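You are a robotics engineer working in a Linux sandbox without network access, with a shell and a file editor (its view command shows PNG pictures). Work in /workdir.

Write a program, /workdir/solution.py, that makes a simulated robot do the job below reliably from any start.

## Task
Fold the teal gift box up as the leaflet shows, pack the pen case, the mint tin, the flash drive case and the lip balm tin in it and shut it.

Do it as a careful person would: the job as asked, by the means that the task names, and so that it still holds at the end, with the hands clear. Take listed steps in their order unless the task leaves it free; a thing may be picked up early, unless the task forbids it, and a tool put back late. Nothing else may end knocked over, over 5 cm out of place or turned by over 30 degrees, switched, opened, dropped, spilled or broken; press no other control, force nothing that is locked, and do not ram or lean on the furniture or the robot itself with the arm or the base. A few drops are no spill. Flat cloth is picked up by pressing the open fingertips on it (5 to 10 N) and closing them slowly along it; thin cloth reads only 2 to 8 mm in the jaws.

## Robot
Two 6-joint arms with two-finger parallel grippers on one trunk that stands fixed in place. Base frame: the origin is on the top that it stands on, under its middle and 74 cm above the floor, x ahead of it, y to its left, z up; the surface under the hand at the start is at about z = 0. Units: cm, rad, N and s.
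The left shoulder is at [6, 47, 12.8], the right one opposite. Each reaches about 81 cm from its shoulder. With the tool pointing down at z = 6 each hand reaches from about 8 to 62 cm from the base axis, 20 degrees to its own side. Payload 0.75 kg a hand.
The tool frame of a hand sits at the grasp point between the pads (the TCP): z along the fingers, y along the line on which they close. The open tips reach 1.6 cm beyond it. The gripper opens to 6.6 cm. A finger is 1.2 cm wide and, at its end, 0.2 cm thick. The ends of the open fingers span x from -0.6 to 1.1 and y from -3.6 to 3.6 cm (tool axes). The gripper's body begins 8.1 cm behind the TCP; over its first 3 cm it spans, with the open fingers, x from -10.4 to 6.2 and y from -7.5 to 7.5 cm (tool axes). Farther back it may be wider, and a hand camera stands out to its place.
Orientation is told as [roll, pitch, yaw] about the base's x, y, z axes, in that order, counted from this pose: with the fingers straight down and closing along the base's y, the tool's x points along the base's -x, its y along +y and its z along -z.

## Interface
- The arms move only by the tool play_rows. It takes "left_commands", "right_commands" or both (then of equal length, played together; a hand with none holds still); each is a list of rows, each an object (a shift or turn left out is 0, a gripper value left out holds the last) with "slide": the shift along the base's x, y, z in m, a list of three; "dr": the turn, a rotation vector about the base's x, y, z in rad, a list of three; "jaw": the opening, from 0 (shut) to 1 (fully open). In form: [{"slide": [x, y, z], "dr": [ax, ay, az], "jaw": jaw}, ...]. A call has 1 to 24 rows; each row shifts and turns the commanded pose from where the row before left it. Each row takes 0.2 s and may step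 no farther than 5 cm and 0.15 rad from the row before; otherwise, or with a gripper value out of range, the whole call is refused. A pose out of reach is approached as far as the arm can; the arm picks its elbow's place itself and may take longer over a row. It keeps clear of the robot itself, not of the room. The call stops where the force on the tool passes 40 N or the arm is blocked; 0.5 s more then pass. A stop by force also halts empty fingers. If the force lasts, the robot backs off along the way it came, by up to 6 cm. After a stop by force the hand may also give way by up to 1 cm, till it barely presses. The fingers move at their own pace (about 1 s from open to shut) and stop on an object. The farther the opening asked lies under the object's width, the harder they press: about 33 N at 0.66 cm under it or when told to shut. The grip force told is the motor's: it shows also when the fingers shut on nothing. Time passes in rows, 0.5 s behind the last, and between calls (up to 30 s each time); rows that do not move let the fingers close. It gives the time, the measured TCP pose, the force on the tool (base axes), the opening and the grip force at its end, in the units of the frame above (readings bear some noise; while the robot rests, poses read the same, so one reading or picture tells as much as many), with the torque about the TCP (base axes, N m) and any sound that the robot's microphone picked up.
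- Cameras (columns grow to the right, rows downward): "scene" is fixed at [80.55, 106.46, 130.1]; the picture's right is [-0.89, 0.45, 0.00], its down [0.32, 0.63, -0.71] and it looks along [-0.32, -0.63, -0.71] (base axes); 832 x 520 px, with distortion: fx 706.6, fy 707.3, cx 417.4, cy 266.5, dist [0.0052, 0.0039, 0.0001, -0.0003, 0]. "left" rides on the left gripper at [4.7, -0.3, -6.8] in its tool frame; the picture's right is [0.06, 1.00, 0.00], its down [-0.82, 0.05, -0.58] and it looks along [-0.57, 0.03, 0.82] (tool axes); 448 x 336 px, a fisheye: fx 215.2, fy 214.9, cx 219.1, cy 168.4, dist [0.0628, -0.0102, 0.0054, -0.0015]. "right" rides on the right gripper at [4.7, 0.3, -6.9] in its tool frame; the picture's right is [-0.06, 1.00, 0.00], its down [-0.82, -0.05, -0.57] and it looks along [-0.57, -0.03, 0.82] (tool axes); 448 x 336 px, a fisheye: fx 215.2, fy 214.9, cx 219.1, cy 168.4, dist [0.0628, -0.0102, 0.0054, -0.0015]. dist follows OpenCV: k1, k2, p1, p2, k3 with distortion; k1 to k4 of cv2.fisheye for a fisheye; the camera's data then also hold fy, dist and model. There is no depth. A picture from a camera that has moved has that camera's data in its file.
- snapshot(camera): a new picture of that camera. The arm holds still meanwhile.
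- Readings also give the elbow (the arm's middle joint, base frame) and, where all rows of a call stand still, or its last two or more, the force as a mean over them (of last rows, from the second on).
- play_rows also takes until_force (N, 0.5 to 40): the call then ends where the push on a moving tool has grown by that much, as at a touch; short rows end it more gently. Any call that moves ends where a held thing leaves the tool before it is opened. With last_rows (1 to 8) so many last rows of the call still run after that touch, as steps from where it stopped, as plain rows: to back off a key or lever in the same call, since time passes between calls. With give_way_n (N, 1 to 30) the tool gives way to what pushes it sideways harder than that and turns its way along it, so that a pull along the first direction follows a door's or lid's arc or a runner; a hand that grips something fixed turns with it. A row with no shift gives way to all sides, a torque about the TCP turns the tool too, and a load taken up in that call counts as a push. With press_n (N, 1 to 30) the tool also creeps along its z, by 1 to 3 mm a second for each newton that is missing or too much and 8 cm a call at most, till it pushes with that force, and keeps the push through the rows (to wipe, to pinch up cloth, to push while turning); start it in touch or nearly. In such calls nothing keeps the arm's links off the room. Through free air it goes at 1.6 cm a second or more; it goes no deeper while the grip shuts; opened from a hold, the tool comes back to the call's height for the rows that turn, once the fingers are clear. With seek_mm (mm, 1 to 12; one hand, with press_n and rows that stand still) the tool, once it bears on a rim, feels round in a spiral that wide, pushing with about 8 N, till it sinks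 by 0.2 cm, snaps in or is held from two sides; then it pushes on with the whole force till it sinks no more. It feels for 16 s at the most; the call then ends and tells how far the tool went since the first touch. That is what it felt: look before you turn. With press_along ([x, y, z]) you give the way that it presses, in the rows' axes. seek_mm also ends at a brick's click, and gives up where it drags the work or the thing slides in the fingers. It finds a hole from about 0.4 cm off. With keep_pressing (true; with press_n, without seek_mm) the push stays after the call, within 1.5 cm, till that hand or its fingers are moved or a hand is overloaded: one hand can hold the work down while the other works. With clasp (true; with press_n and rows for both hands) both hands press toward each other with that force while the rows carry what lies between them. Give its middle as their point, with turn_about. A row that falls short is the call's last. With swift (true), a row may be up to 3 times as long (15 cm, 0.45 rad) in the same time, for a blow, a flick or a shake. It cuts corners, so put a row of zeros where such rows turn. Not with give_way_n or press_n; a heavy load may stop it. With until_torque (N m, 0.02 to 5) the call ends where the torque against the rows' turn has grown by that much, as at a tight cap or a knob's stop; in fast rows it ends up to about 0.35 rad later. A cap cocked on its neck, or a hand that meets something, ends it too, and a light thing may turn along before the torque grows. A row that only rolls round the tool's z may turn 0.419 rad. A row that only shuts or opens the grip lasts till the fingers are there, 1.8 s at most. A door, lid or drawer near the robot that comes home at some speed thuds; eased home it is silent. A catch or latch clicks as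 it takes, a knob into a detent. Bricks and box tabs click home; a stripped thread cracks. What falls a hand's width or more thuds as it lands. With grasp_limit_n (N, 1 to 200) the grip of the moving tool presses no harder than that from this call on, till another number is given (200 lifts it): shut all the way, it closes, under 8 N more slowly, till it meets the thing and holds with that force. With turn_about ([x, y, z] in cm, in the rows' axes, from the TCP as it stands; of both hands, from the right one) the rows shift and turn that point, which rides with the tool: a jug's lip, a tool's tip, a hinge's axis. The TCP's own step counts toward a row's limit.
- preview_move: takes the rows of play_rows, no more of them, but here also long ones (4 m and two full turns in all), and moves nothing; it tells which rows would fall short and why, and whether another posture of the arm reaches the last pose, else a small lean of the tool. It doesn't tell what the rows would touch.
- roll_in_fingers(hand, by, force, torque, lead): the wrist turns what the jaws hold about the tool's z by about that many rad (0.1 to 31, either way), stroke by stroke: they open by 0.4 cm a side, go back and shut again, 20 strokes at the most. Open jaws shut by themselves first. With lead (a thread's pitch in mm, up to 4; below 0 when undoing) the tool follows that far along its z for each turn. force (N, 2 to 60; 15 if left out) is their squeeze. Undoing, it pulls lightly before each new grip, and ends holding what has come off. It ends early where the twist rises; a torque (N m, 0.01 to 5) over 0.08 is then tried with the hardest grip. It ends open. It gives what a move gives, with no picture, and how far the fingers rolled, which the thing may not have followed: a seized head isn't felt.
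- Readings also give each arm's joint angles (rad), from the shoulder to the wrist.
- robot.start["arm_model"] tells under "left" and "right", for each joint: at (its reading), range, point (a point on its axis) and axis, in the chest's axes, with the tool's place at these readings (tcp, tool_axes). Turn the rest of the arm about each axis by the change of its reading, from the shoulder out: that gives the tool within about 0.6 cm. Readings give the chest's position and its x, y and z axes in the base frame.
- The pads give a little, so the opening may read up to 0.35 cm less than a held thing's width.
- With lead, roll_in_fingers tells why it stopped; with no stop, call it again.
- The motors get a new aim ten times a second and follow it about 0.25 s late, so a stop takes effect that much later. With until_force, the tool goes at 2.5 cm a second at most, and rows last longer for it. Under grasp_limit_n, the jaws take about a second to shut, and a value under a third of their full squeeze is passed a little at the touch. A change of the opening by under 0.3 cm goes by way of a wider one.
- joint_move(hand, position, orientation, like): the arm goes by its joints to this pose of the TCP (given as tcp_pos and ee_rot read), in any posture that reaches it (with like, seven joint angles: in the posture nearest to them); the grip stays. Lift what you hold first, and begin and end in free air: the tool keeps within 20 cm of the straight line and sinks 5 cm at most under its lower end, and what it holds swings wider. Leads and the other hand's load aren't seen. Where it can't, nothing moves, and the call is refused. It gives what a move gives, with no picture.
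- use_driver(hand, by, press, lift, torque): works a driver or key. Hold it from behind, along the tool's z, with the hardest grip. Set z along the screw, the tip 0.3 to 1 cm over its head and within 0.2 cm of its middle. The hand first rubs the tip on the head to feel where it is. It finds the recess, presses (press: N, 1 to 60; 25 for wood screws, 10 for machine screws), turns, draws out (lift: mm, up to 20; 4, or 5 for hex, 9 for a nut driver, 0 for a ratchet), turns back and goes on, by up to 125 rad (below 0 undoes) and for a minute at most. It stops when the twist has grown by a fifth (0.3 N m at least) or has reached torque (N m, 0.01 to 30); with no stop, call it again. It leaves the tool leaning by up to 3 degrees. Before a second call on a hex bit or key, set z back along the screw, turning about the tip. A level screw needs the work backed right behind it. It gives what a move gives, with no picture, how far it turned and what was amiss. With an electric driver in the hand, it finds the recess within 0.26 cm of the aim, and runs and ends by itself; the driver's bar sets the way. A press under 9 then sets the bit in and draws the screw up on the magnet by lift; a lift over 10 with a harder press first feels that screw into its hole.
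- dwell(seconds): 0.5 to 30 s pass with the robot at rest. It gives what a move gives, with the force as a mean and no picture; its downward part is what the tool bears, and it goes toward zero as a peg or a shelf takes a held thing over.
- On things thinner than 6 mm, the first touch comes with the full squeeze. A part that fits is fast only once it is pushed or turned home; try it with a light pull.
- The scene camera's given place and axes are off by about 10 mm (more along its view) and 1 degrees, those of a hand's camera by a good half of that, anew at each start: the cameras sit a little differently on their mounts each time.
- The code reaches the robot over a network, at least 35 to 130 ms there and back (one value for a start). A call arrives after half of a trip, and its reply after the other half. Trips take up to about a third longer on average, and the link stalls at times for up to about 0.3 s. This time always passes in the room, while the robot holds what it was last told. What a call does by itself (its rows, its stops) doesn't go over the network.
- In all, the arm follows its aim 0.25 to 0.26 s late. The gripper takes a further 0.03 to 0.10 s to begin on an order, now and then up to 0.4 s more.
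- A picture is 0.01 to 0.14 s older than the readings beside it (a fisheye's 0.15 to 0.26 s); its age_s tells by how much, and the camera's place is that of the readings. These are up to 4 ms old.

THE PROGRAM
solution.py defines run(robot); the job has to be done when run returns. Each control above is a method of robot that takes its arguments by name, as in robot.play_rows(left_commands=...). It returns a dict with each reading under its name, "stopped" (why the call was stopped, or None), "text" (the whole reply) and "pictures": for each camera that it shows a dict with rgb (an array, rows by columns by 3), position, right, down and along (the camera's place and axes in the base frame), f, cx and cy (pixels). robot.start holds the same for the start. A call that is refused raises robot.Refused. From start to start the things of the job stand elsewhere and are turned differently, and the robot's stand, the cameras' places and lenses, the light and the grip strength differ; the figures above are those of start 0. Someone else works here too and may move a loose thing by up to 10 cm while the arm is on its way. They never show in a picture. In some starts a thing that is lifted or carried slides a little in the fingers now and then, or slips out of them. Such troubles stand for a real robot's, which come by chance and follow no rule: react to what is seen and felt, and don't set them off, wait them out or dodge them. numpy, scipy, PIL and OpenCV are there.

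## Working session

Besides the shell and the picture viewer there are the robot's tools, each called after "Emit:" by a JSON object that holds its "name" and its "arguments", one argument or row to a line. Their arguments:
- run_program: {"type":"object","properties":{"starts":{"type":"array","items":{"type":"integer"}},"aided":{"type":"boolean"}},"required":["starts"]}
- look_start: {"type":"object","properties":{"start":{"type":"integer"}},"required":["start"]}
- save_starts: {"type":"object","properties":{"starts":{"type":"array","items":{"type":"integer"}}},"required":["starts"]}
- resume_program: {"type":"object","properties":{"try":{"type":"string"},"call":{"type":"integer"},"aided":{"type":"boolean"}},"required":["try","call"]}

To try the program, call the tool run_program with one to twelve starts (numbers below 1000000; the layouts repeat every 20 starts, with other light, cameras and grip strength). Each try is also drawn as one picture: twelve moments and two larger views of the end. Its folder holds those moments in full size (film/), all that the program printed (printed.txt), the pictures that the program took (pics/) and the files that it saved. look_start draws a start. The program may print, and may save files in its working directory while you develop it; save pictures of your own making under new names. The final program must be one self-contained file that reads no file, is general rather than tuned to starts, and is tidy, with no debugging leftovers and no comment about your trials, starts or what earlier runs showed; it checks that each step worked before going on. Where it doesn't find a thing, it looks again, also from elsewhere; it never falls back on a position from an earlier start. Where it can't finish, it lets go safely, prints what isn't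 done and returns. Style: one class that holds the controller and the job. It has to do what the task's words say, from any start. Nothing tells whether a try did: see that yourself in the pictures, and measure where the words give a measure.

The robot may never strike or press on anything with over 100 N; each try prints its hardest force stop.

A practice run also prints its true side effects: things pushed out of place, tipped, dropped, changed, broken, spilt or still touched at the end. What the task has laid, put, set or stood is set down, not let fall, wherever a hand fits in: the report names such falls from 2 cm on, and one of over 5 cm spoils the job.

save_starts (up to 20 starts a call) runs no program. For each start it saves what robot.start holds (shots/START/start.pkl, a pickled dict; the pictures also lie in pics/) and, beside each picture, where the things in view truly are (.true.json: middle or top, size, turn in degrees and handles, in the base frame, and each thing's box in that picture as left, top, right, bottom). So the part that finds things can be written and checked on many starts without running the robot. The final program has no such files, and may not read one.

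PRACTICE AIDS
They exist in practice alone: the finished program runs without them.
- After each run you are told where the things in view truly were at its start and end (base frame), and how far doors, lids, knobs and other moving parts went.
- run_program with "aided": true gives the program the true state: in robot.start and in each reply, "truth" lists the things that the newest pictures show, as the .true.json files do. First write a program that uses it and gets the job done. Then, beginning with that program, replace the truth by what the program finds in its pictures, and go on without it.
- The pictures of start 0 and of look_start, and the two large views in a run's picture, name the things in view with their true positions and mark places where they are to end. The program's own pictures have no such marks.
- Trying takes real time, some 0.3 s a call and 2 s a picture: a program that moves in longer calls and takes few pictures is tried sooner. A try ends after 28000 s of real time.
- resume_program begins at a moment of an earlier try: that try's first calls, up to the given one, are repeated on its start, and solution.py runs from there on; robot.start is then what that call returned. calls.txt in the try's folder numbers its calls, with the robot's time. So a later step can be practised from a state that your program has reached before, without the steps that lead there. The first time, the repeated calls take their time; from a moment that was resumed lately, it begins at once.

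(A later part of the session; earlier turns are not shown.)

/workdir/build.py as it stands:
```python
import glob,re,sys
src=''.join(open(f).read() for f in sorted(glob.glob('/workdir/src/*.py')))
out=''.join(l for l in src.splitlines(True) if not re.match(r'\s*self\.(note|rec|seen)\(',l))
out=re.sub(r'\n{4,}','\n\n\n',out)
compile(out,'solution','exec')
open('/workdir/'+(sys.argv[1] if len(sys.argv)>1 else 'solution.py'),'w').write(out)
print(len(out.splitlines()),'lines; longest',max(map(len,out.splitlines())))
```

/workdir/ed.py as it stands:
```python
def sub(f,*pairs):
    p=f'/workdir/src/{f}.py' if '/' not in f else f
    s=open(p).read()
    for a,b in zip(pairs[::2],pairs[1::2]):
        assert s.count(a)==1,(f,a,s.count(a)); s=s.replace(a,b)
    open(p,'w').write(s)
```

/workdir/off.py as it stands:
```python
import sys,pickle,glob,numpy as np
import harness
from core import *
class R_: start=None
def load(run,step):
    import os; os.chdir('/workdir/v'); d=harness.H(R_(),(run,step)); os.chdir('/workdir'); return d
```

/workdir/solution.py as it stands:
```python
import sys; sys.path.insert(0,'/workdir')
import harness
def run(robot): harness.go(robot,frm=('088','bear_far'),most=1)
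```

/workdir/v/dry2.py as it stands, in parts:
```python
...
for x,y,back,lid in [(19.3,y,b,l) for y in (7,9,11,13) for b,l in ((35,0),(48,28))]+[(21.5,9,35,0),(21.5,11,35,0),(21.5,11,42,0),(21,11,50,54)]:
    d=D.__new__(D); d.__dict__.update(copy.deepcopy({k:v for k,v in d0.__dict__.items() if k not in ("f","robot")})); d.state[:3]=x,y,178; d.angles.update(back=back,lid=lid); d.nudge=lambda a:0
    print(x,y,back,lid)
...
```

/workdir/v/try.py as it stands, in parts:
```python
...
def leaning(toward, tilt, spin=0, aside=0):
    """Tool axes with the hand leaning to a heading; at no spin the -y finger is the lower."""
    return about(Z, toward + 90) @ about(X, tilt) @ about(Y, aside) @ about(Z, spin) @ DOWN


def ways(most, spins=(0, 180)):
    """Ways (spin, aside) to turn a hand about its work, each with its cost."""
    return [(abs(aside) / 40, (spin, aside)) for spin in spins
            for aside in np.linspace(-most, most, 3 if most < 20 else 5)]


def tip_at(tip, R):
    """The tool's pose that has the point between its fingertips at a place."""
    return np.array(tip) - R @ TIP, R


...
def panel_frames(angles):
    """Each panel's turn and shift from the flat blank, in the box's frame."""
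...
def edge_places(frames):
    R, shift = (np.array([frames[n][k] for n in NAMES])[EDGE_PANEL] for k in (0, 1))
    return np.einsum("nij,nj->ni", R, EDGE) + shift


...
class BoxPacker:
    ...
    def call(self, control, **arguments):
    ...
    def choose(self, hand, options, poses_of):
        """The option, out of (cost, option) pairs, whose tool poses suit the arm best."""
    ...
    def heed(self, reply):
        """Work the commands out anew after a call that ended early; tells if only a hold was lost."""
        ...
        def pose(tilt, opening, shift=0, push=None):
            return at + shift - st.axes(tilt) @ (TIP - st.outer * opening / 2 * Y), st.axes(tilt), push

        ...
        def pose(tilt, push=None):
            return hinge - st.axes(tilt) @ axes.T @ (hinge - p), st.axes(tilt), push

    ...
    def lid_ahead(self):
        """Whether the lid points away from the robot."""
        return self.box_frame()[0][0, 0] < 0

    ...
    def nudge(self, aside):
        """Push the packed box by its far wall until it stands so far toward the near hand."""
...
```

```bash
cd /workdir; python3 - <<'E'
from ed import sub
sub('a_head','''LID_RESTS = [dict(back=back, lid=lid, flap=63) for back, lid in ((0, 0), (40, 0), (48, 14), (48, 28), (49, 41), (50, 54))]
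LID_RESTS.append(dict(back=88, lid=93, flap=86))''','''LID_RESTS = [dict(back=back, lid=lid, flap=flap) for back, lid, flap in (
    (0, 0, 63), (40, 0, 63), (48, 14, 63), (48, 28, 63), (49, 41, 63), (50, 54, 63), (88, 93, 86))]''',
'''    covered = (cdist(sight[index], sight[strips]) < 0.25 / distance[strips] + 0.008) & (far[:, None] > distance[strips] + 1)
''','''    covered = cdist(sight[index], sight[strips]) < 0.25 / distance[strips] + 0.008
    covered &= far[:, None] > distance[strips] + 1
''')
sub('b_ctl','''        self.heed(self.call("play_rows", **{hand + "_commands": [{"jaw": min(1.0, opening / JAW)}]}, grasp_limit_n=force))
''','''        rows = [{"jaw": min(1.0, opening / JAW)}]
        self.heed(self.call("play_rows", **{hand + "_commands": rows}, grasp_limit_n=force))
''')
sub('c_job','''        away = [pose(t, arm.opening, up * Z + out * st.out) for t, up, out in ((tilt, 0.5, 0.3), (tilt, 1.5, 0.5), (tilt / 2, 4, 0))]
''','''        away = [pose(t, arm.opening, up * Z + out * st.out)
                for t, up, out in ((tilt, 0.5, 0.3), (tilt, 1.5, 0.5), (tilt / 2, 4, 0))]
''')
sub('d_job','''        lean = self.choose(far, [(tilt / 100 + cost, (90, tilt, *way)) for tilt in (20, 30, 40) for cost, way in ways(12)],
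                           lambda lean: [tip_at(at + z * Z, leaning(*lean)) for z in (9, 5)])
        R = leaning(*lean)
''','''        leans = [(tilt / 100 + cost, (90, tilt, *way)) for tilt in (20, 30, 40) for cost, way in ways(12)]
        R = leaning(*self.choose(far, leans, lambda lean: [tip_at(at + z * Z, leaning(*lean)) for z in (9, 5)]))
''','''        R = leaning(*self.choose(
            far, [((150 - toward) / 100 + (38 - tilt) / 40, (toward, tilt, -90)) for toward in (120, 135, 150) for tilt in (30, 38)],
            lambda lean: [tip_at(at + shift, leaning(*lean)) for shift in (np.array([-3, 0, 4]), 0)]))
''','''        leans = [((150 - toward) / 100 + (38 - tilt) / 40, (toward, tilt, -90))
                 for toward in (120, 135, 150) for tilt in (30, 38)]
        R = leaning(*self.choose(
            far, leans, lambda lean: [tip_at(at + shift, leaning(*lean)) for shift in (np.array([-3, 0, 4]), 0)]))
''','self.nudge(9 if self.lid_ahead() else 15)','self.nudge(12 if self.lid_ahead() else 15)',
'"pack": (x + 11, 9)','"pack": (x + 10.3, 9)',
'''        self.fly(near, p + R @ TIP, R, JAW, min(21, edge_places(panel_frames(self.angles))[:, 2].max() + 3.5))
''','''        above = edge_places(panel_frames(self.angles))[:, 2].max() + 3.5
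        self.fly(near, p + R @ TIP, R, JAW, min(21, above) if self.lid_ahead() else 21)
''')
E
sed -i 's/; d.nudge=lambda a:0//; s/^for x,y,back,lid in .*/for x,y,back,lid in [(19.3,7,35,0),(19.3,9,35,0),(18.5,10.1,35,0),(21,8,35,0),(21,10.1,35,0),(20,8,48,28)]:/' v/dry2.py; python3 v/dry2.py 089 2>&1 | sed 's/np.float64//g'; python3 build.py; cp solution.py v/sol_090.py; cp -r src old/src_090; awk 'length>120' solution.py; diff <(cat old/src_084/*.py) <(cat src/*.py) | head -330
```

```text
19.3 7 35 0
19.3 9 35 0
18.5 10.1 35 0
   ['stop_behind:1436', 'fly:769', 'play:49'] {'r grip': 0.7}
21 8 35 0
   ['shut:1484', 'fly:769', 'play:49'] {'l leaf': 0.0}
   ['shut:1487', 'sweep:999', 'play:49'] {'l leaf': 0.0}
21 10.1 35 0
   ['shut:1484', 'fly:769', 'play:49'] {'l leaf': 0.0}
   ['shut:1487', 'sweep:999', 'play:49'] {'l leaf': 0.0}
20 8 48 28
   ['nudge:1450', 'trace:698', 'play:49'] {'r card': 0.4}
1672 lines; longest 120
7a8,9
> from functools import partial
> from itertools import dropwhile, product
68,69c70,71
< LID_RESTS = [dict(back=back, lid=lid, flap=63) for back, lid in ((0, 0), (40, 0), (48, 14), (48, 28), (49, 41), (50, 54))]
< LID_RESTS.append(dict(back=88, lid=93, flap=86))
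---
> LID_RESTS = [dict(back=back, lid=lid, flap=flap) for back, lid, flap in (
>     (0, 0, 63), (40, 0, 63), (48, 14, 63), (48, 28, 63), (49, 41, 63), (50, 54, 63), (88, 93, 86))]
340c342,343
<     covered = (cdist(sight[index], sight[strips]) < 0.25 / distance[strips] + 0.008) & (far[:, None] > distance[strips] + 1)
---
>     covered = cdist(sight[index], sight[strips]) < 0.25 / distance[strips] + 0.008
>     covered &= far[:, None] > distance[strips] + 1
496c499
<         self.first_place = self.berth = self.held = None
---
>         self.berths = self.berth = self.held = None
569,570c572,573
<     def clearance(self, hand, p, R):
<         """How far a gripper's body stays off the table, the card, the pole and the other gripper."""
---
>     def off_robot(self, hand, p, R):
>         """How far a gripper's body stays off the robot's pole and its own arm's foot."""
572d574
<         other, axes, _ = self.tool_pose("left" if hand == "right" else "right")
574,576c576
<         return min(body[:, 2].min(), cdist(body, edge_places(panel_frames(self.angles))[::3]).min() - 0.7,
<                    cdist(body, other + BODY @ axes.T).min() - 2,
<                    (np.linalg.norm(around, axis=1) - np.where(body[:, 2] < 14, 4, 2.8)).min(),
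---
>         return min((np.linalg.norm(around, axis=1) - np.where(body[:, 2] < 14, 4, 2.8)).min(),
578a579,584
>     def clearance(self, hand, p, R):
>         """How far a gripper's body stays off the table, the card, the other gripper and the robot."""
>         body, (other, axes, _) = p + BODY @ R.T, self.tool_pose("left" if hand == "right" else "right")
>         return min(body[:, 2].min(), cdist(body, edge_places(panel_frames(self.angles))[::3]).min() - 0.7,
>                    cdist(body, other + BODY @ axes.T).min() - 2, self.off_robot(hand, p, R))
> 
696c702,703
<         self.heed(self.call("play_rows", **{hand + "_commands": [{"jaw": min(1.0, opening / JAW)}]}, grasp_limit_n=force))
---
>         rows = [{"jaw": min(1.0, opening / JAW)}]
>         self.heed(self.call("play_rows", **{hand + "_commands": rows}, grasp_limit_n=force))
764,768c771,779
<     def outlook(self, hand, tip, R):
<         """Rows that bring a hand to a place to look from, or as near to it as the arm reaches."""
<         places, height = [tip + back * self.homeward(hand, tip) for back in range(0, 20, 3)], max(8, tip[2])
<         reached = (at for at in places if self.posture(hand, *tip_at((*at[:2], height), R)) is not None)
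<         return self.flight(hand, next(reached, places[-1]), R, JAW, height)
---
>     def outlook(self, hand, tip, R, height=8):
>         """Rows that bring a hand to a place to look from, or as near to it as the arm gets."""
>         while self.off_robot(hand, *tip_at(tip, R)) < 2:
>             tip = tip + X @ self.box_frame()[0]
>         for back, turned in product(range(0, 20, 3), (0, -20, 20)):
>             with suppress(Trouble):
>                 at = tip + back * self.homeward(hand, tip)
>                 return self.flight(hand, at, about(Z, turned) @ R, JAW, max(height, tip[2]))
>         raise Trouble(f"the {hand} hand finds no place to look from")
947c958,959
<         away = [pose(t, arm.opening, up * Z + out * st.out) for t, up, out in ((tilt, 0.5, 0.3), (tilt, 1.5, 0.5), (tilt / 2, 4, 0))]
---
>         away = [pose(t, arm.opening, up * Z + out * st.out)
>                 for t, up, out in ((tilt, 0.5, 0.3), (tilt, 1.5, 0.5), (tilt / 2, 4, 0))]
1053c1065
<     def clasp(self, hand, name, at, way, slip):
---
>     def clasp(self, hand, name, at, way, slip, angles=None):
1055c1067
<         p, R = self.astride(name, at, way, above=5.5)
---
>         p, R = self.astride(name, at, way, angles, 5.5)
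1058c1070
<         self.take_hold(hand, name, at, way)
---
>         self.take_hold(hand, name, at, way, angles)
1060,1061c1072,1073
<     def take_hold(self, hand, name, at, way):
<         self.play({hand: self.line(hand, [(*self.astride(name, at, way, above=a), None) for a in (3.5, 1, 0)], 1.2)})
---
>     def take_hold(self, hand, name, at, way, angles=None):
>         self.play({hand: self.line(hand, [(*self.astride(name, at, way, angles, a), None) for a in (3.5, 1, 0)], 1.2)})
1069,1072c1081,1086
<         at = (3 * end, 11.6 if "+" in name else -11.6)
<         way = self.choose(hand, [(0.3 + end * self.astride(name, at, way)[1][0, 2], way) for _, way in ways(15)],
<                           lambda way: [self.astride(name, at, way, above=a) for a in (7, 0)])
<         self.clasp(hand, name, at, way, slip=1.5)
---
>         holds = [((u, 11.6 if "+" in name else -11.6), way) for u in (-3, 0, 3) for _, way in ways(15)]
>         upright = {name: max(86, self.angles[name])} if self.lid_ahead() else None
>         hold = self.choose(
>             hand, [(0.3 + abs(at[0] - 3 * end) / 6 + end * self.astride(name, at, way)[1][0, 2], (at, way))
>                    for at, way in holds], lambda hold: [self.astride(name, *hold, upright, a) for a in (7, 0)])
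>         self.clasp(hand, name, *hold, 1.5, upright)
1131c1145
<         guesses = [(self.state[:3], (14, 32))] if self.first_place is not None else [
---
>         guesses = [(self.state[:3], (14, 32))] if self.berths else [
1138c1152
<         if self.first_place is None:
---
>         if not self.berths:
1141d1154
<             self.first_place = self.state[:2].copy()
1142a1156
>             self.berths = self.plan_berths(self.state[0])
1145a1160,1175
>     def lid_ahead(self):
>         """Whether the lid points away from the robot."""
>         return self.box_frame()[0][0, 0] < 0
> 
>     def plan_berths(self, x):
>         """Where the box is to stand for each part of the job: so far ahead, and so far toward the near hand.
> 
>         The hands need room from the robot's pole; the leaflet may stand just beyond the blank.
>         """
>         if self.lid_ahead():
>             return {"far side": (x, 19.2), "back ear": (x + 0.5, 17.5), "lid": (x - 3, 17.5), "back": (x + 1.5, 20),
>                     "front ear": (x + 14, 12), "front": (x + 14, 16), "roll": (x + 14, 15), "pack": (x + 10.3, 9)}
>         ears, rest = max(24.5, x + 1.5), (max(30, x + 4.5), 16)
>         return {"far side": self.berth, "back ear": (ears, 20.3 - 0.36 * ears), "front": (x + 4.5, 16),
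>                 "roll": rest, "lid": rest, "back": rest, "pack": (29.5, 7.5)}
> 
1163a1194,1195
>                 if name == "side+" and self.lid_ahead():
>                     self.make_room("far side")
1166c1198
<     def ears(self, sign):
---
>     def ears(self, sign, ends):
1169c1201
<         ears = ["back ear" + sign, "front ear" + sign]
---
>         ears = [end + sign for end in ends]
1171,1172c1203
<             ahead = max(24.5, self.first_place[0] + 1.5)
<             self.slide(ahead, 20.3 - 0.36 * ahead)
---
>             self.slide(*self.berths[ends[0]])
1175c1206
<             for ear, end in zip(ears, (1, -1)):
---
>             for ear in ears:
1177c1208
<                     self.hold_side(holder, "side" + other, end)
---
>                     self.hold_side(holder, "side" + other, 1 if "back" in ear else -1)
1182c1213
<                     self.fly(hand, *view, JAW)
---
>                     self.play({hand: self.outlook(hand, *view)})
1191c1222
<         self.slide(self.first_place[0] + 4.5, 16)
---
>         self.slide(*self.berths["front"])
1222c1253
<         near, R, self.berth = self.near, leaning(-90, 8, -90), (ahead, aside)
---
>         near, self.berth = self.near, (ahead, aside)
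1225c1256
<             self.fly(near, (0, -2, 9), R, JAW, 9 if count else 11)
---
>             self.play({near: self.outlook(near, (0, -2, 9), leaning(-90, 8, -90), 11)})
1229c1260,1262
<             if self.angles["side-"] > 65:
---
>             if self.lid_ahead() and abs(self.state[1]) > 20 and self.angles["side+"] > 65:
>                 self.hold_side(near, "side+", -1)  # the near wall is too close to the arm's foot
>             elif self.angles["side-"] > 65:
1232c1265
<                 self.pin(near, (0, 0), R, force=10)
---
>                 self.pin(near, (0, 0), self.tool_pose(near, self.arms[near].goal)[1], force=10)
1240,1242c1273,1275
<     def make_room(self):
<         """Have the box where the near hand gets at all of its lid, and that clear of the leaflet."""
<         self.berth = max(30, self.first_place[0] + 4.5), 16
---
>     def make_room(self, work):
>         """Have the box in its berth for a part of the job, and the far hand out of the way."""
>         self.berth = self.berths[work]
1250c1283
<         self.make_room()
---
>         self.make_room("roll")
1251a1285
>             R = leaning(100 if self.lid_ahead() else 125, 31, -90)
1253c1287
<             self.fly(far, (-3, 3, 10), leaning(125, 31, -90), JAW)
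---
>             self.fly(far, (-3, 3, 10), R, JAW)
1255c1289
<             self.pin(far, (-3, 0.5), leaning(125, 31, -90))
---
>             self.pin(far, (-3, 0.5), R)
1273c1307
<         near, v = self.near, -2.0
---
>         near, (v, options) = self.near, (-4.0, ways(20, [0])) if self.lid_ahead() else (-2.0, ways(30, [180]))
1277c1311
<             return tip - R @ (TIP + JAW / 2 * Y), R
---
>             return tip - R @ (TIP + (1 if way[0] else -1) * JAW / 2 * Y), R
1282c1316
<         way = self.choose(near, ways(30, [180]), lambda way: [pose(np.array([13, v, z]), 42, way) for z in (8, 1.4)]
---
>         way = self.choose(near, options, lambda way: [pose(np.array([13, v, z]), 42, way) for z in (8, 1.4)]
1309,1311c1343,1344
<         lean = self.choose(far, [(tilt / 100 + cost, (90, tilt, *way)) for tilt in (20, 30, 40) for cost, way in ways(12)],
<                            lambda lean: [tip_at(at + z * Z, leaning(*lean)) for z in (9, 5)])
<         R = leaning(*lean)
---
>         leans = [(tilt / 100 + cost, (90, tilt, *way)) for tilt in (20, 30, 40) for cost, way in ways(12)]
>         R = leaning(*self.choose(far, leans, lambda lean: [tip_at(at + z * Z, leaning(*lean)) for z in (9, 5)]))
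1330c1363
<         self.make_room()
---
>         self.make_room("lid")
1343c1376
<         self.make_room()
---
>         self.make_room("lid")
1346c1379
<     def hold_rim(self):
---
>     def hold_rim(self, u=3.9):
1348c1381
<         far, at = self.far, np.array([3.9, 8.7, 4.4])
---
>         far, at = self.far, np.array([u, 8.7, 4.4])
1365a1399,1401
>         def bent(back):  # next to the leaflet the flap is held upright
>             return {"back": back, "lid": min(8, back / 3), "flap": max(self.angles["flap"], upright - back)}
> 
1367c1403
<             return [self.astride("flap", at, way, {"back": a, "lid": min(8, a / 3)}) for a in np.linspace(first, last, count)]
---
>             return [self.astride("flap", at, way, bent(back)) for back in np.linspace(first, last, count)]
1369c1405,1406
<         self.make_room()
---
>         upright = 85 if self.lid_ahead() else 0
>         self.make_room("back")
1371,1373c1408,1410
<         self.hold_rim()
<         way = self.choose(near, ways(30), lambda way: [self.astride("flap", at, way, above=6)] + arc(way, 0, 86, 5))
<         R = self.astride("flap", at, way)[1]
---
>         self.hold_rim(-1.5 if self.lid_ahead() else 3.9)
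>         way = self.choose(near, ways(30), lambda way: [self.astride("flap", at, way, bent(0), 6)] + arc(way, 0, 86, 5))
>         R = self.astride("flap", at, way, bent(0))[1]
1376,1377c1413,1414
<         self.trace(near, self.spot("flap", at) + 5 * Z, R, jaw=3.5)
<         self.take_hold(near, "flap", at, way)
---
>         self.trace(near, self.spot("flap", at) + 5 * Z, R, jaw=4.4 if upright else 3.5)
>         self.take_hold(near, "flap", at, way, bent(0) if upright else None)
1393a1431,1432
>         leans = [((150 - toward) / 100 + (38 - tilt) / 40, (toward, tilt, -90))
>                  for toward in (120, 135, 150) for tilt in (30, 38)]
1395,1396c1434
<             far, [((150 - toward) / 100 + (38 - tilt) / 40, (toward, tilt, -90)) for toward in (120, 135, 150) for tilt in (30, 38)],
<             lambda lean: [tip_at(at + shift, leaning(*lean)) for shift in (np.array([-3, 0, 4]), 0)]))
---
>             far, leans, lambda lean: [tip_at(at + shift, leaning(*lean)) for shift in (np.array([-3, 0, 4]), 0)]))
1421c1459
<         self.nudge(15)
---
>         self.nudge(12 if self.lid_ahead() else 15)
1445c1483,1484
<         self.fly(near, p + R @ TIP, R, JAW, 21)
---
>         above = edge_places(panel_frames(self.angles))[:, 2].max() + 3.5
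>         self.fly(near, p + R @ TIP, R, JAW, min(21, above) if self.lid_ahead() else 21)
1590,1602c1629,1647
<         return [("find the blank", self.locate, []),
<                 ("fold up the sides", self.sides, ["side-", "side+"]),
<                 ("turn in the far ears", lambda: self.ears("+"), ["side+", "back ear+", "front ear+"]),
<                 ("turn in the near ears", lambda: self.ears("-"), ["side-", "back ear-", "front ear-"]),
<                 ("raise the front wall", self.front, ["front", "inner"]),
<                 ("roll the front wall in", self.roll, ["front", "top", "inner"]),
<                 ("fold the lid's near wing", lambda: self.wing("-"), ["wing-"]),
<                 ("fold the lid's far wing", lambda: self.wing("+"), ["wing+"]),
<                 ("fold the lid's flap", self.flap, ["flap"]),
<                 ("raise the back wall", self.raise_back, ["back", "lid"]),
<                 ("bring the box near the gifts", lambda: self.slide(29.5, 7.5), []),
<                 *((f"pack the {name}", lambda name=name: self.pack(name), []) for name in GIFTS),
<                 ("shut the box", self.shut, ["back", "lid"])]
---
>         def ears(*ends):
>             return [(f"turn in the {side} {' and '.join(ends)}", partial(self.ears, sign, ends),
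>                      [name + sign for name in ("side", *ends)]) for side, sign in (("far", "+"), ("near", "-"))]
> 
>         front = [("raise the front wall", self.front, ["front", "inner"]),
>                  ("roll the front wall in", self.roll, ["front", "top", "inner"])]
>         lid = [("fold the lid's near wing", partial(self.wing, "-"), ["wing-"]),
>                ("fold the lid's far wing", partial(self.wing, "+"), ["wing+"]),
>                ("fold the lid's flap", self.flap, ["flap"]),
>                ("raise the back wall", self.raise_back, ["back", "lid"])]
>         yield "find the blank", self.locate, []
>         yield "fold up the sides", self.sides, ["side-", "side+"]
>         if self.lid_ahead():  # the front comes clear of the robot's pole only once the lid is off the table
>             yield from ears("back ear") + lid + ears("front ear") + front
>         else:
>             yield from ears("back ear", "front ear") + front + lid
>         yield "bring the box near the gifts", lambda: self.slide(*self.berths["pack"]), []
>         yield from ((f"pack the {name}", partial(self.pack, name), []) for name in GIFTS)
>         yield "shut the box", self.shut, ["back", "lid"]
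1644,1646c1689
<         left = self.steps()
<         while left and self.attempt(*left[0]):
<             left.pop(0)
---
>         left = [what for what, *_ in dropwhile(lambda step: self.attempt(*step), self.steps())]
1651c1694
<         print("Not done: " + "; ".join(step[0] for step in left) + "." if left else "The box is folded, packed and shut.")
---
>         print("Not done: " + "; ".join(left) + "." if left else "The box is folded, packed and shut.")
```

```bash
cd /workdir; python3 v/dry.py 084_start48 2>&1 | sed 's/np.float64//g' | grep -vE "^   \[" | head -50; head -c 300 solution.py
```

```text
fold up the sides [ 20.3 -12.   -0.9]
turn in the far back ear and front ear [ 20.3 -12.   -0.9]
   choose fold_ear 0.44 (180, (12.0))
turn in the near back ear and front ear [ 24.5 -11.5   0. ]
   choose fold_ear -0.09 (180, (24.0))
raise the front wall [ 24.5 -11.5   0. ]
   choose stance 0.33 ((12.5, 0), 0, 0)
   choose stance 0.32 ((7.15, 0), 0, 0)
   choose stance 0.32 ((7.15, 0), 0, 0)
roll the front wall in [ 24.8 -16.    0. ]
   choose tuck_inner -0.15 (180, (-30.0))
fold the lid's near wing [ 30. -16.   0.]
fold the lid's far wing [ 30. -16.   0.]
   choose stance 0.25 ((-19.7, 9.25), 180, -12)
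fold the lid's flap [ 30. -16.   0.]
raise the back wall [ 30. -16.   0.]
   choose raise_back -0.06 (180, (15.0))
bring the box near the gifts [ 30. -16.   0.]
pack the pen case [29.5 -7.5  0. ]
pack the mint tin [29.5 -7.5  0. ]
pack the flash drive case [29.5 -7.5  0. ]
pack the lip balm tin [29.5 -7.5  0. ]
shut the box [29.5 -7.5  0. ]
   choose shut -0.37 (0, (0.0))
"""Fold the teal gift box, pack the four items in it and shut it.

Work is planned in the box's frame: u runs toward the front wall, v to its left,
z up, in cm; angles are in degrees unless they are joint angles.
"""
import re
from contextlib import suppress
from functools import partial
from iterto
```

Emit:
{"name": "run_program", "arguments": {
  "starts": [37,21]
}}

```text
start 37: the program ran to its end; ended at 1965 s after 1111 calls; force stops 1, the hardest at 40 N; side effects: none; picture: runs/090_start37/film.png
truly, at the start (base frame, cm): teal gift box middle [10.0, 17.0, 0.2], turned -90.0 degrees; pen case middle [18.2, -12.3, 1.4], turned -3.0 degrees; teal gift box inside top [10.2, 17.0, 0.3], turned -90.0 degrees; mint tin middle [13.5, -19.5, 1.3], turned -3.0 degrees; flash drive case middle [22.1, -20.0, 1.4], turned -3.0 degrees; lip balm tin middle [17.4, -27.4, 1.4], turned -3.0 degrees; gift box leaflet middle [51.1, 14.3, 13.3], turned -94.0 degrees; teal gift box right lid wing middle [28.8, 6.0, 0.2], turned to 0.0 degrees (shut 90.0, open 0.0); teal gift box lid flap middle [37.1, 17.0, 0.2], turned to 0.0 degrees (shut 90.0, open 0.0); teal gift box lid middle [28.6, 17.0, 0.2], turned to 0.0 degrees (shut 90.0, open 0.0); teal gift box right back ear middle [19.5, 5.0, 0.2], turned to 0.0 degrees (shut 90.0, open 0.0); teal gift box back wall middle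 [19.6, 17.0, 0.2], turned to -0.0 degrees (shut 90.0, open 0.0); teal gift box left lid wing middle [28.9, 28.0, 0.2], turned to 0.0 degrees (shut 90.0, open 0.0); gift tray middle [17.8, -20.2, 0.6], turned -3.0 degrees; teal gift box right side middle [10.0, 5.0, 0.2], turned to 0.0 degrees (shut 90.0, open 0.0); teal gift box left back ear middle [19.5, 29.0, 0.2], turned to 0.0 degrees (shut 90.0, open 0.0)
truly, at the end (base frame, cm): teal gift box middle [18.9, 11.9, 0.2], turned -94.0 degrees; teal gift box inside top [19.0, 11.9, 0.3], turned -94.0 degrees; teal gift box left lid wing middle [19.9, 20.9, 3.0], turned to 94.5 degrees (shut 90.0, open 0.0); teal gift box left side middle [19.5, 21.5, 2.5], turned to 90.8 degrees (shut 90.0, open 0.0); gift tray middle [17.8, -20.2, 0.6], turned -3.0 degrees; teal gift box lid middle [19.6, 11.8, 4.8], turned to 93.0 degrees (shut 90.0, open 0.0); teal gift box back wall middle [26.1, 11.4, 2.5], turned to 87.4 degrees (shut 90.0, open 0.0); gift box leaflet middle [51.1, 14.3, 13.3], turned -94.0 degrees; teal gift box wall top middle [12.0, 12.3, 4.9], turned to 78.1 degrees (shut 90.0, open 0.0); teal gift box lid flap middle [12.9, 12.3, 2.8], turned to 86.6 degrees (shut 90.0, open 0.0); teal gift box inner wall middle [12.4, 12.3, 2.7], turned to 100.8 degrees (shut 90.0, open 0.0); teal gift box front wall middle [11.7, 12.3, 2.5], turned to 89.5 degrees (shut 90.0, open 0.0)
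truly, parts that move: teal gift box right lid wing turns from 90 (shut) to 0 (open) degrees: 0 at the start, 0 to 163.2 on the way, 97.4 at the end; teal gift box lid flap turns from 90 (shut) to 0 (open) degrees: 0 at the start, 0 to 113.1 on the way, 86.6 at the end; teal gift box lid turns from 90 (shut) to 0 (open) degrees: 0 at the start, -0.9 to 93.2 on the way, 93 at the end; teal gift box right back ear turns from 90 (shut) to 0 (open) degrees: 0 at the start, -38.7 to 151.4 on the way, 89.4 at the end; teal gift box back wall turns from 90 (shut) to 0 (open) degrees: -0 at the start, -0.1 to 90.5 on the way, 87.4 at the end; teal gift box left lid wing turns from 90 (shut) to 0 (open) degrees: 0 at the start, 0 to 159.9 on the way, 94.5 at the end; teal gift box right side turns from 90 (shut) to 0 (open) degrees: 0 at the start, 0 to 151 on the way, 89.5 at the end; teal gift box left back ear turns from 90 (shut) to 0 (open) degrees: 0 at the start, -46.3 to 150.6 on the way, 89.4 at the end
Trying to fold the lid's far wing: a wing of the lid does not stay up.
Trying to turn in the far front ear: a move ended early (stopped in row 13 (right hand): the force on the tool passed its limit at 40 N (the readings are from after the stop); the commanded pose is now the measured one).
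The box is folded, packed and shut.

start 21: the program ran to its end; ended at 1483 s after 848 calls; force stops 0; side effects: none; picture: runs/090_start21/film.png
truly, at the start (base frame, cm): teal gift box middle [30.0, -17.0, 0.2], turned 90.0 degrees; pen case middle [13.5, 29.6, 1.4], turned 51.0 degrees; teal gift box inside top [29.8, -17.0, 0.3], turned 90.0 degrees; mint tin middle [16.6, 21.5, 1.3], turned 51.0 degrees; flash drive case middle [22.0, 28.3, 1.4], turned 51.0 degrees; lip balm tin middle [25.3, 20.1, 1.4], turned 51.0 degrees; teal gift box right side middle [30.0, -5.0, 0.2], turned to 0.0 degrees (shut 90.0, open 0.0); teal gift box right front ear middle [39.7, -5.0, 0.2], turned to -0.0 degrees (shut 90.0, open 0.0); teal gift box front wall middle [39.5, -17.0, 0.2], turned to -0.0 degrees (shut 90.0, open 0.0); teal gift box wall top middle [42.2, -17.0, 0.2], turned to -0.0 degrees (shut 90.0, open 0.0); teal gift box right back ear middle [20.5, -5.0, 0.2], turned to 0.0 degrees (shut 90.0, open 0.0); teal gift box inner wall middle [44.8, -17.0, 0.2], turned to 0.0 degrees (shut 90.0, open 0.0); teal gift box back wall middle [20.4, -17.0, 0.2], turned to -0.0 degrees (shut 90.0, open 0.0); teal gift box left side middle [30.0, -29.0, 0.2], turned to 0.0 degrees (shut 90.0, open 0.0); teal gift box left front ear middle [39.7, -29.0, 0.2], turned to -0.0 degrees (shut 90.0, open 0.0); teal gift box right lid wing middle [11.2, -6.0, 0.2], turned to 0.0 degrees (shut 90.0, open 0.0)
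truly, at the end (base frame, cm): teal gift box inside top [29.4, -14.5, 0.3], turned 88.0 degrees; teal gift box left side middle [29.2, -24.1, 2.5], turned to 90.9 degrees (shut 90.0, open 0.0); teal gift box left lid wing middle [28.7, -23.4, 2.7], turned to 96.6 degrees (shut 90.0, open 0.0); gift tray middle [19.7, 24.6, 0.6], turned 51.0 degrees; teal gift box lid middle [28.8, -14.4, 4.5], turned to 95.3 degrees (shut 90.0, open 0.0); teal gift box wall top middle [36.4, -14.7, 4.9], turned to 76.9 degrees (shut 90.0, open 0.0); teal gift box inner wall middle [36.0, -14.7, 2.7], turned to 102.0 degrees (shut 90.0, open 0.0); teal gift box lid flap middle [35.6, -14.7, 2.3], turned to 84.4 degrees (shut 90.0, open 0.0); teal gift box front wall middle [36.7, -14.7, 2.5], turned to 89.6 degrees (shut 90.0, open 0.0); teal gift box back wall middle [22.3, -14.2, 2.5], turned to 87.5 degrees (shut 90.0, open 0.0); teal gift box right lid wing middle [29.4, -5.5, 2.7], turned to 96.8 degrees (shut 90.0, open 0.0); teal gift box right side middle [29.9, -4.8, 2.5], turned to 89.8 degrees (shut 90.0, open 0.0)
truly, parts that move: teal gift box right side turns from 90 (shut) to 0 (open) degrees: 0 at the start, 0 to 150.9 on the way, 89.8 at the end; teal gift box right front ear turns from 90 (shut) to 0 (open) degrees: -0 at the start, -37.5 to 148.2 on the way, 89.6 at the end; teal gift box front wall turns from 90 (shut) to 0 (open) degrees: -0 at the start, -0.2 to 90.6 on the way, 89.6 at the end; teal gift box wall top turns from 90 (shut) to 0 (open) degrees: -0 at the start, -0.7 to 79.4 on the way, 76.9 at the end; teal gift box right back ear turns from 90 (shut) to 0 (open) degrees: 0 at the start, -38 to 158 on the way, 89.4 at the end; teal gift box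 inner wall turns from 90 (shut) to 0 (open) degrees: 0 at the start, 0 to 134 on the way, 102 at the end; teal gift box back wall turns from 90 (shut) to 0 (open) degrees: -0 at the start, -0.7 to 90.5 on the way, 87.5 at the end; teal gift box left side turns from 90 (shut) to 0 (open) degrees: 0 at the start, 0 to 153.6 on the way, 90.9 at the end
The box is folded, packed and shut.
```

```bash
cd /workdir; ls -la --time-style=full-iso runs/090_start37 runs/090_start21 | cut -c24-; cmp solution.py v/sol_090.py && echo same
```

```text
ent    4096 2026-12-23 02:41:18.470788586 +0000 .
ent    4096 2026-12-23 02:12:59.686726496 +0000 ..
ent   18363 1970-01-01 00:00:00.000000000 +0000 calls.txt
ent    4096 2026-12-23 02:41:18.290788579 +0000 film
ent 1625191 1970-01-01 00:00:00.000000000 +0000 film.png
ent    4096 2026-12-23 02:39:52.396054526 +0000 pics
ent      36 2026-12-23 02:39:59.934785715 +0000 printed.txt
ent   89029 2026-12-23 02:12:58.789427844 +0000 solution.py



ent    4096 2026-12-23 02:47:12.502801525 +0000 .
ent    4096 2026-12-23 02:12:59.686726496 +0000 ..
ent   24377 1970-01-01 00:00:00.000000000 +0000 calls.txt
ent    4096 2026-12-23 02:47:12.298801518 +0000 film
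ent 1689978 1970-01-01 00:00:00.000000000 +0000 film.png
ent   12288 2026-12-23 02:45:44.471377560 +0000 pics
ent     328 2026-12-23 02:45:50.570798531 +0000 printed.txt
ent   89029 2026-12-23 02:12:59.692135730 +0000 solution.py
same
```

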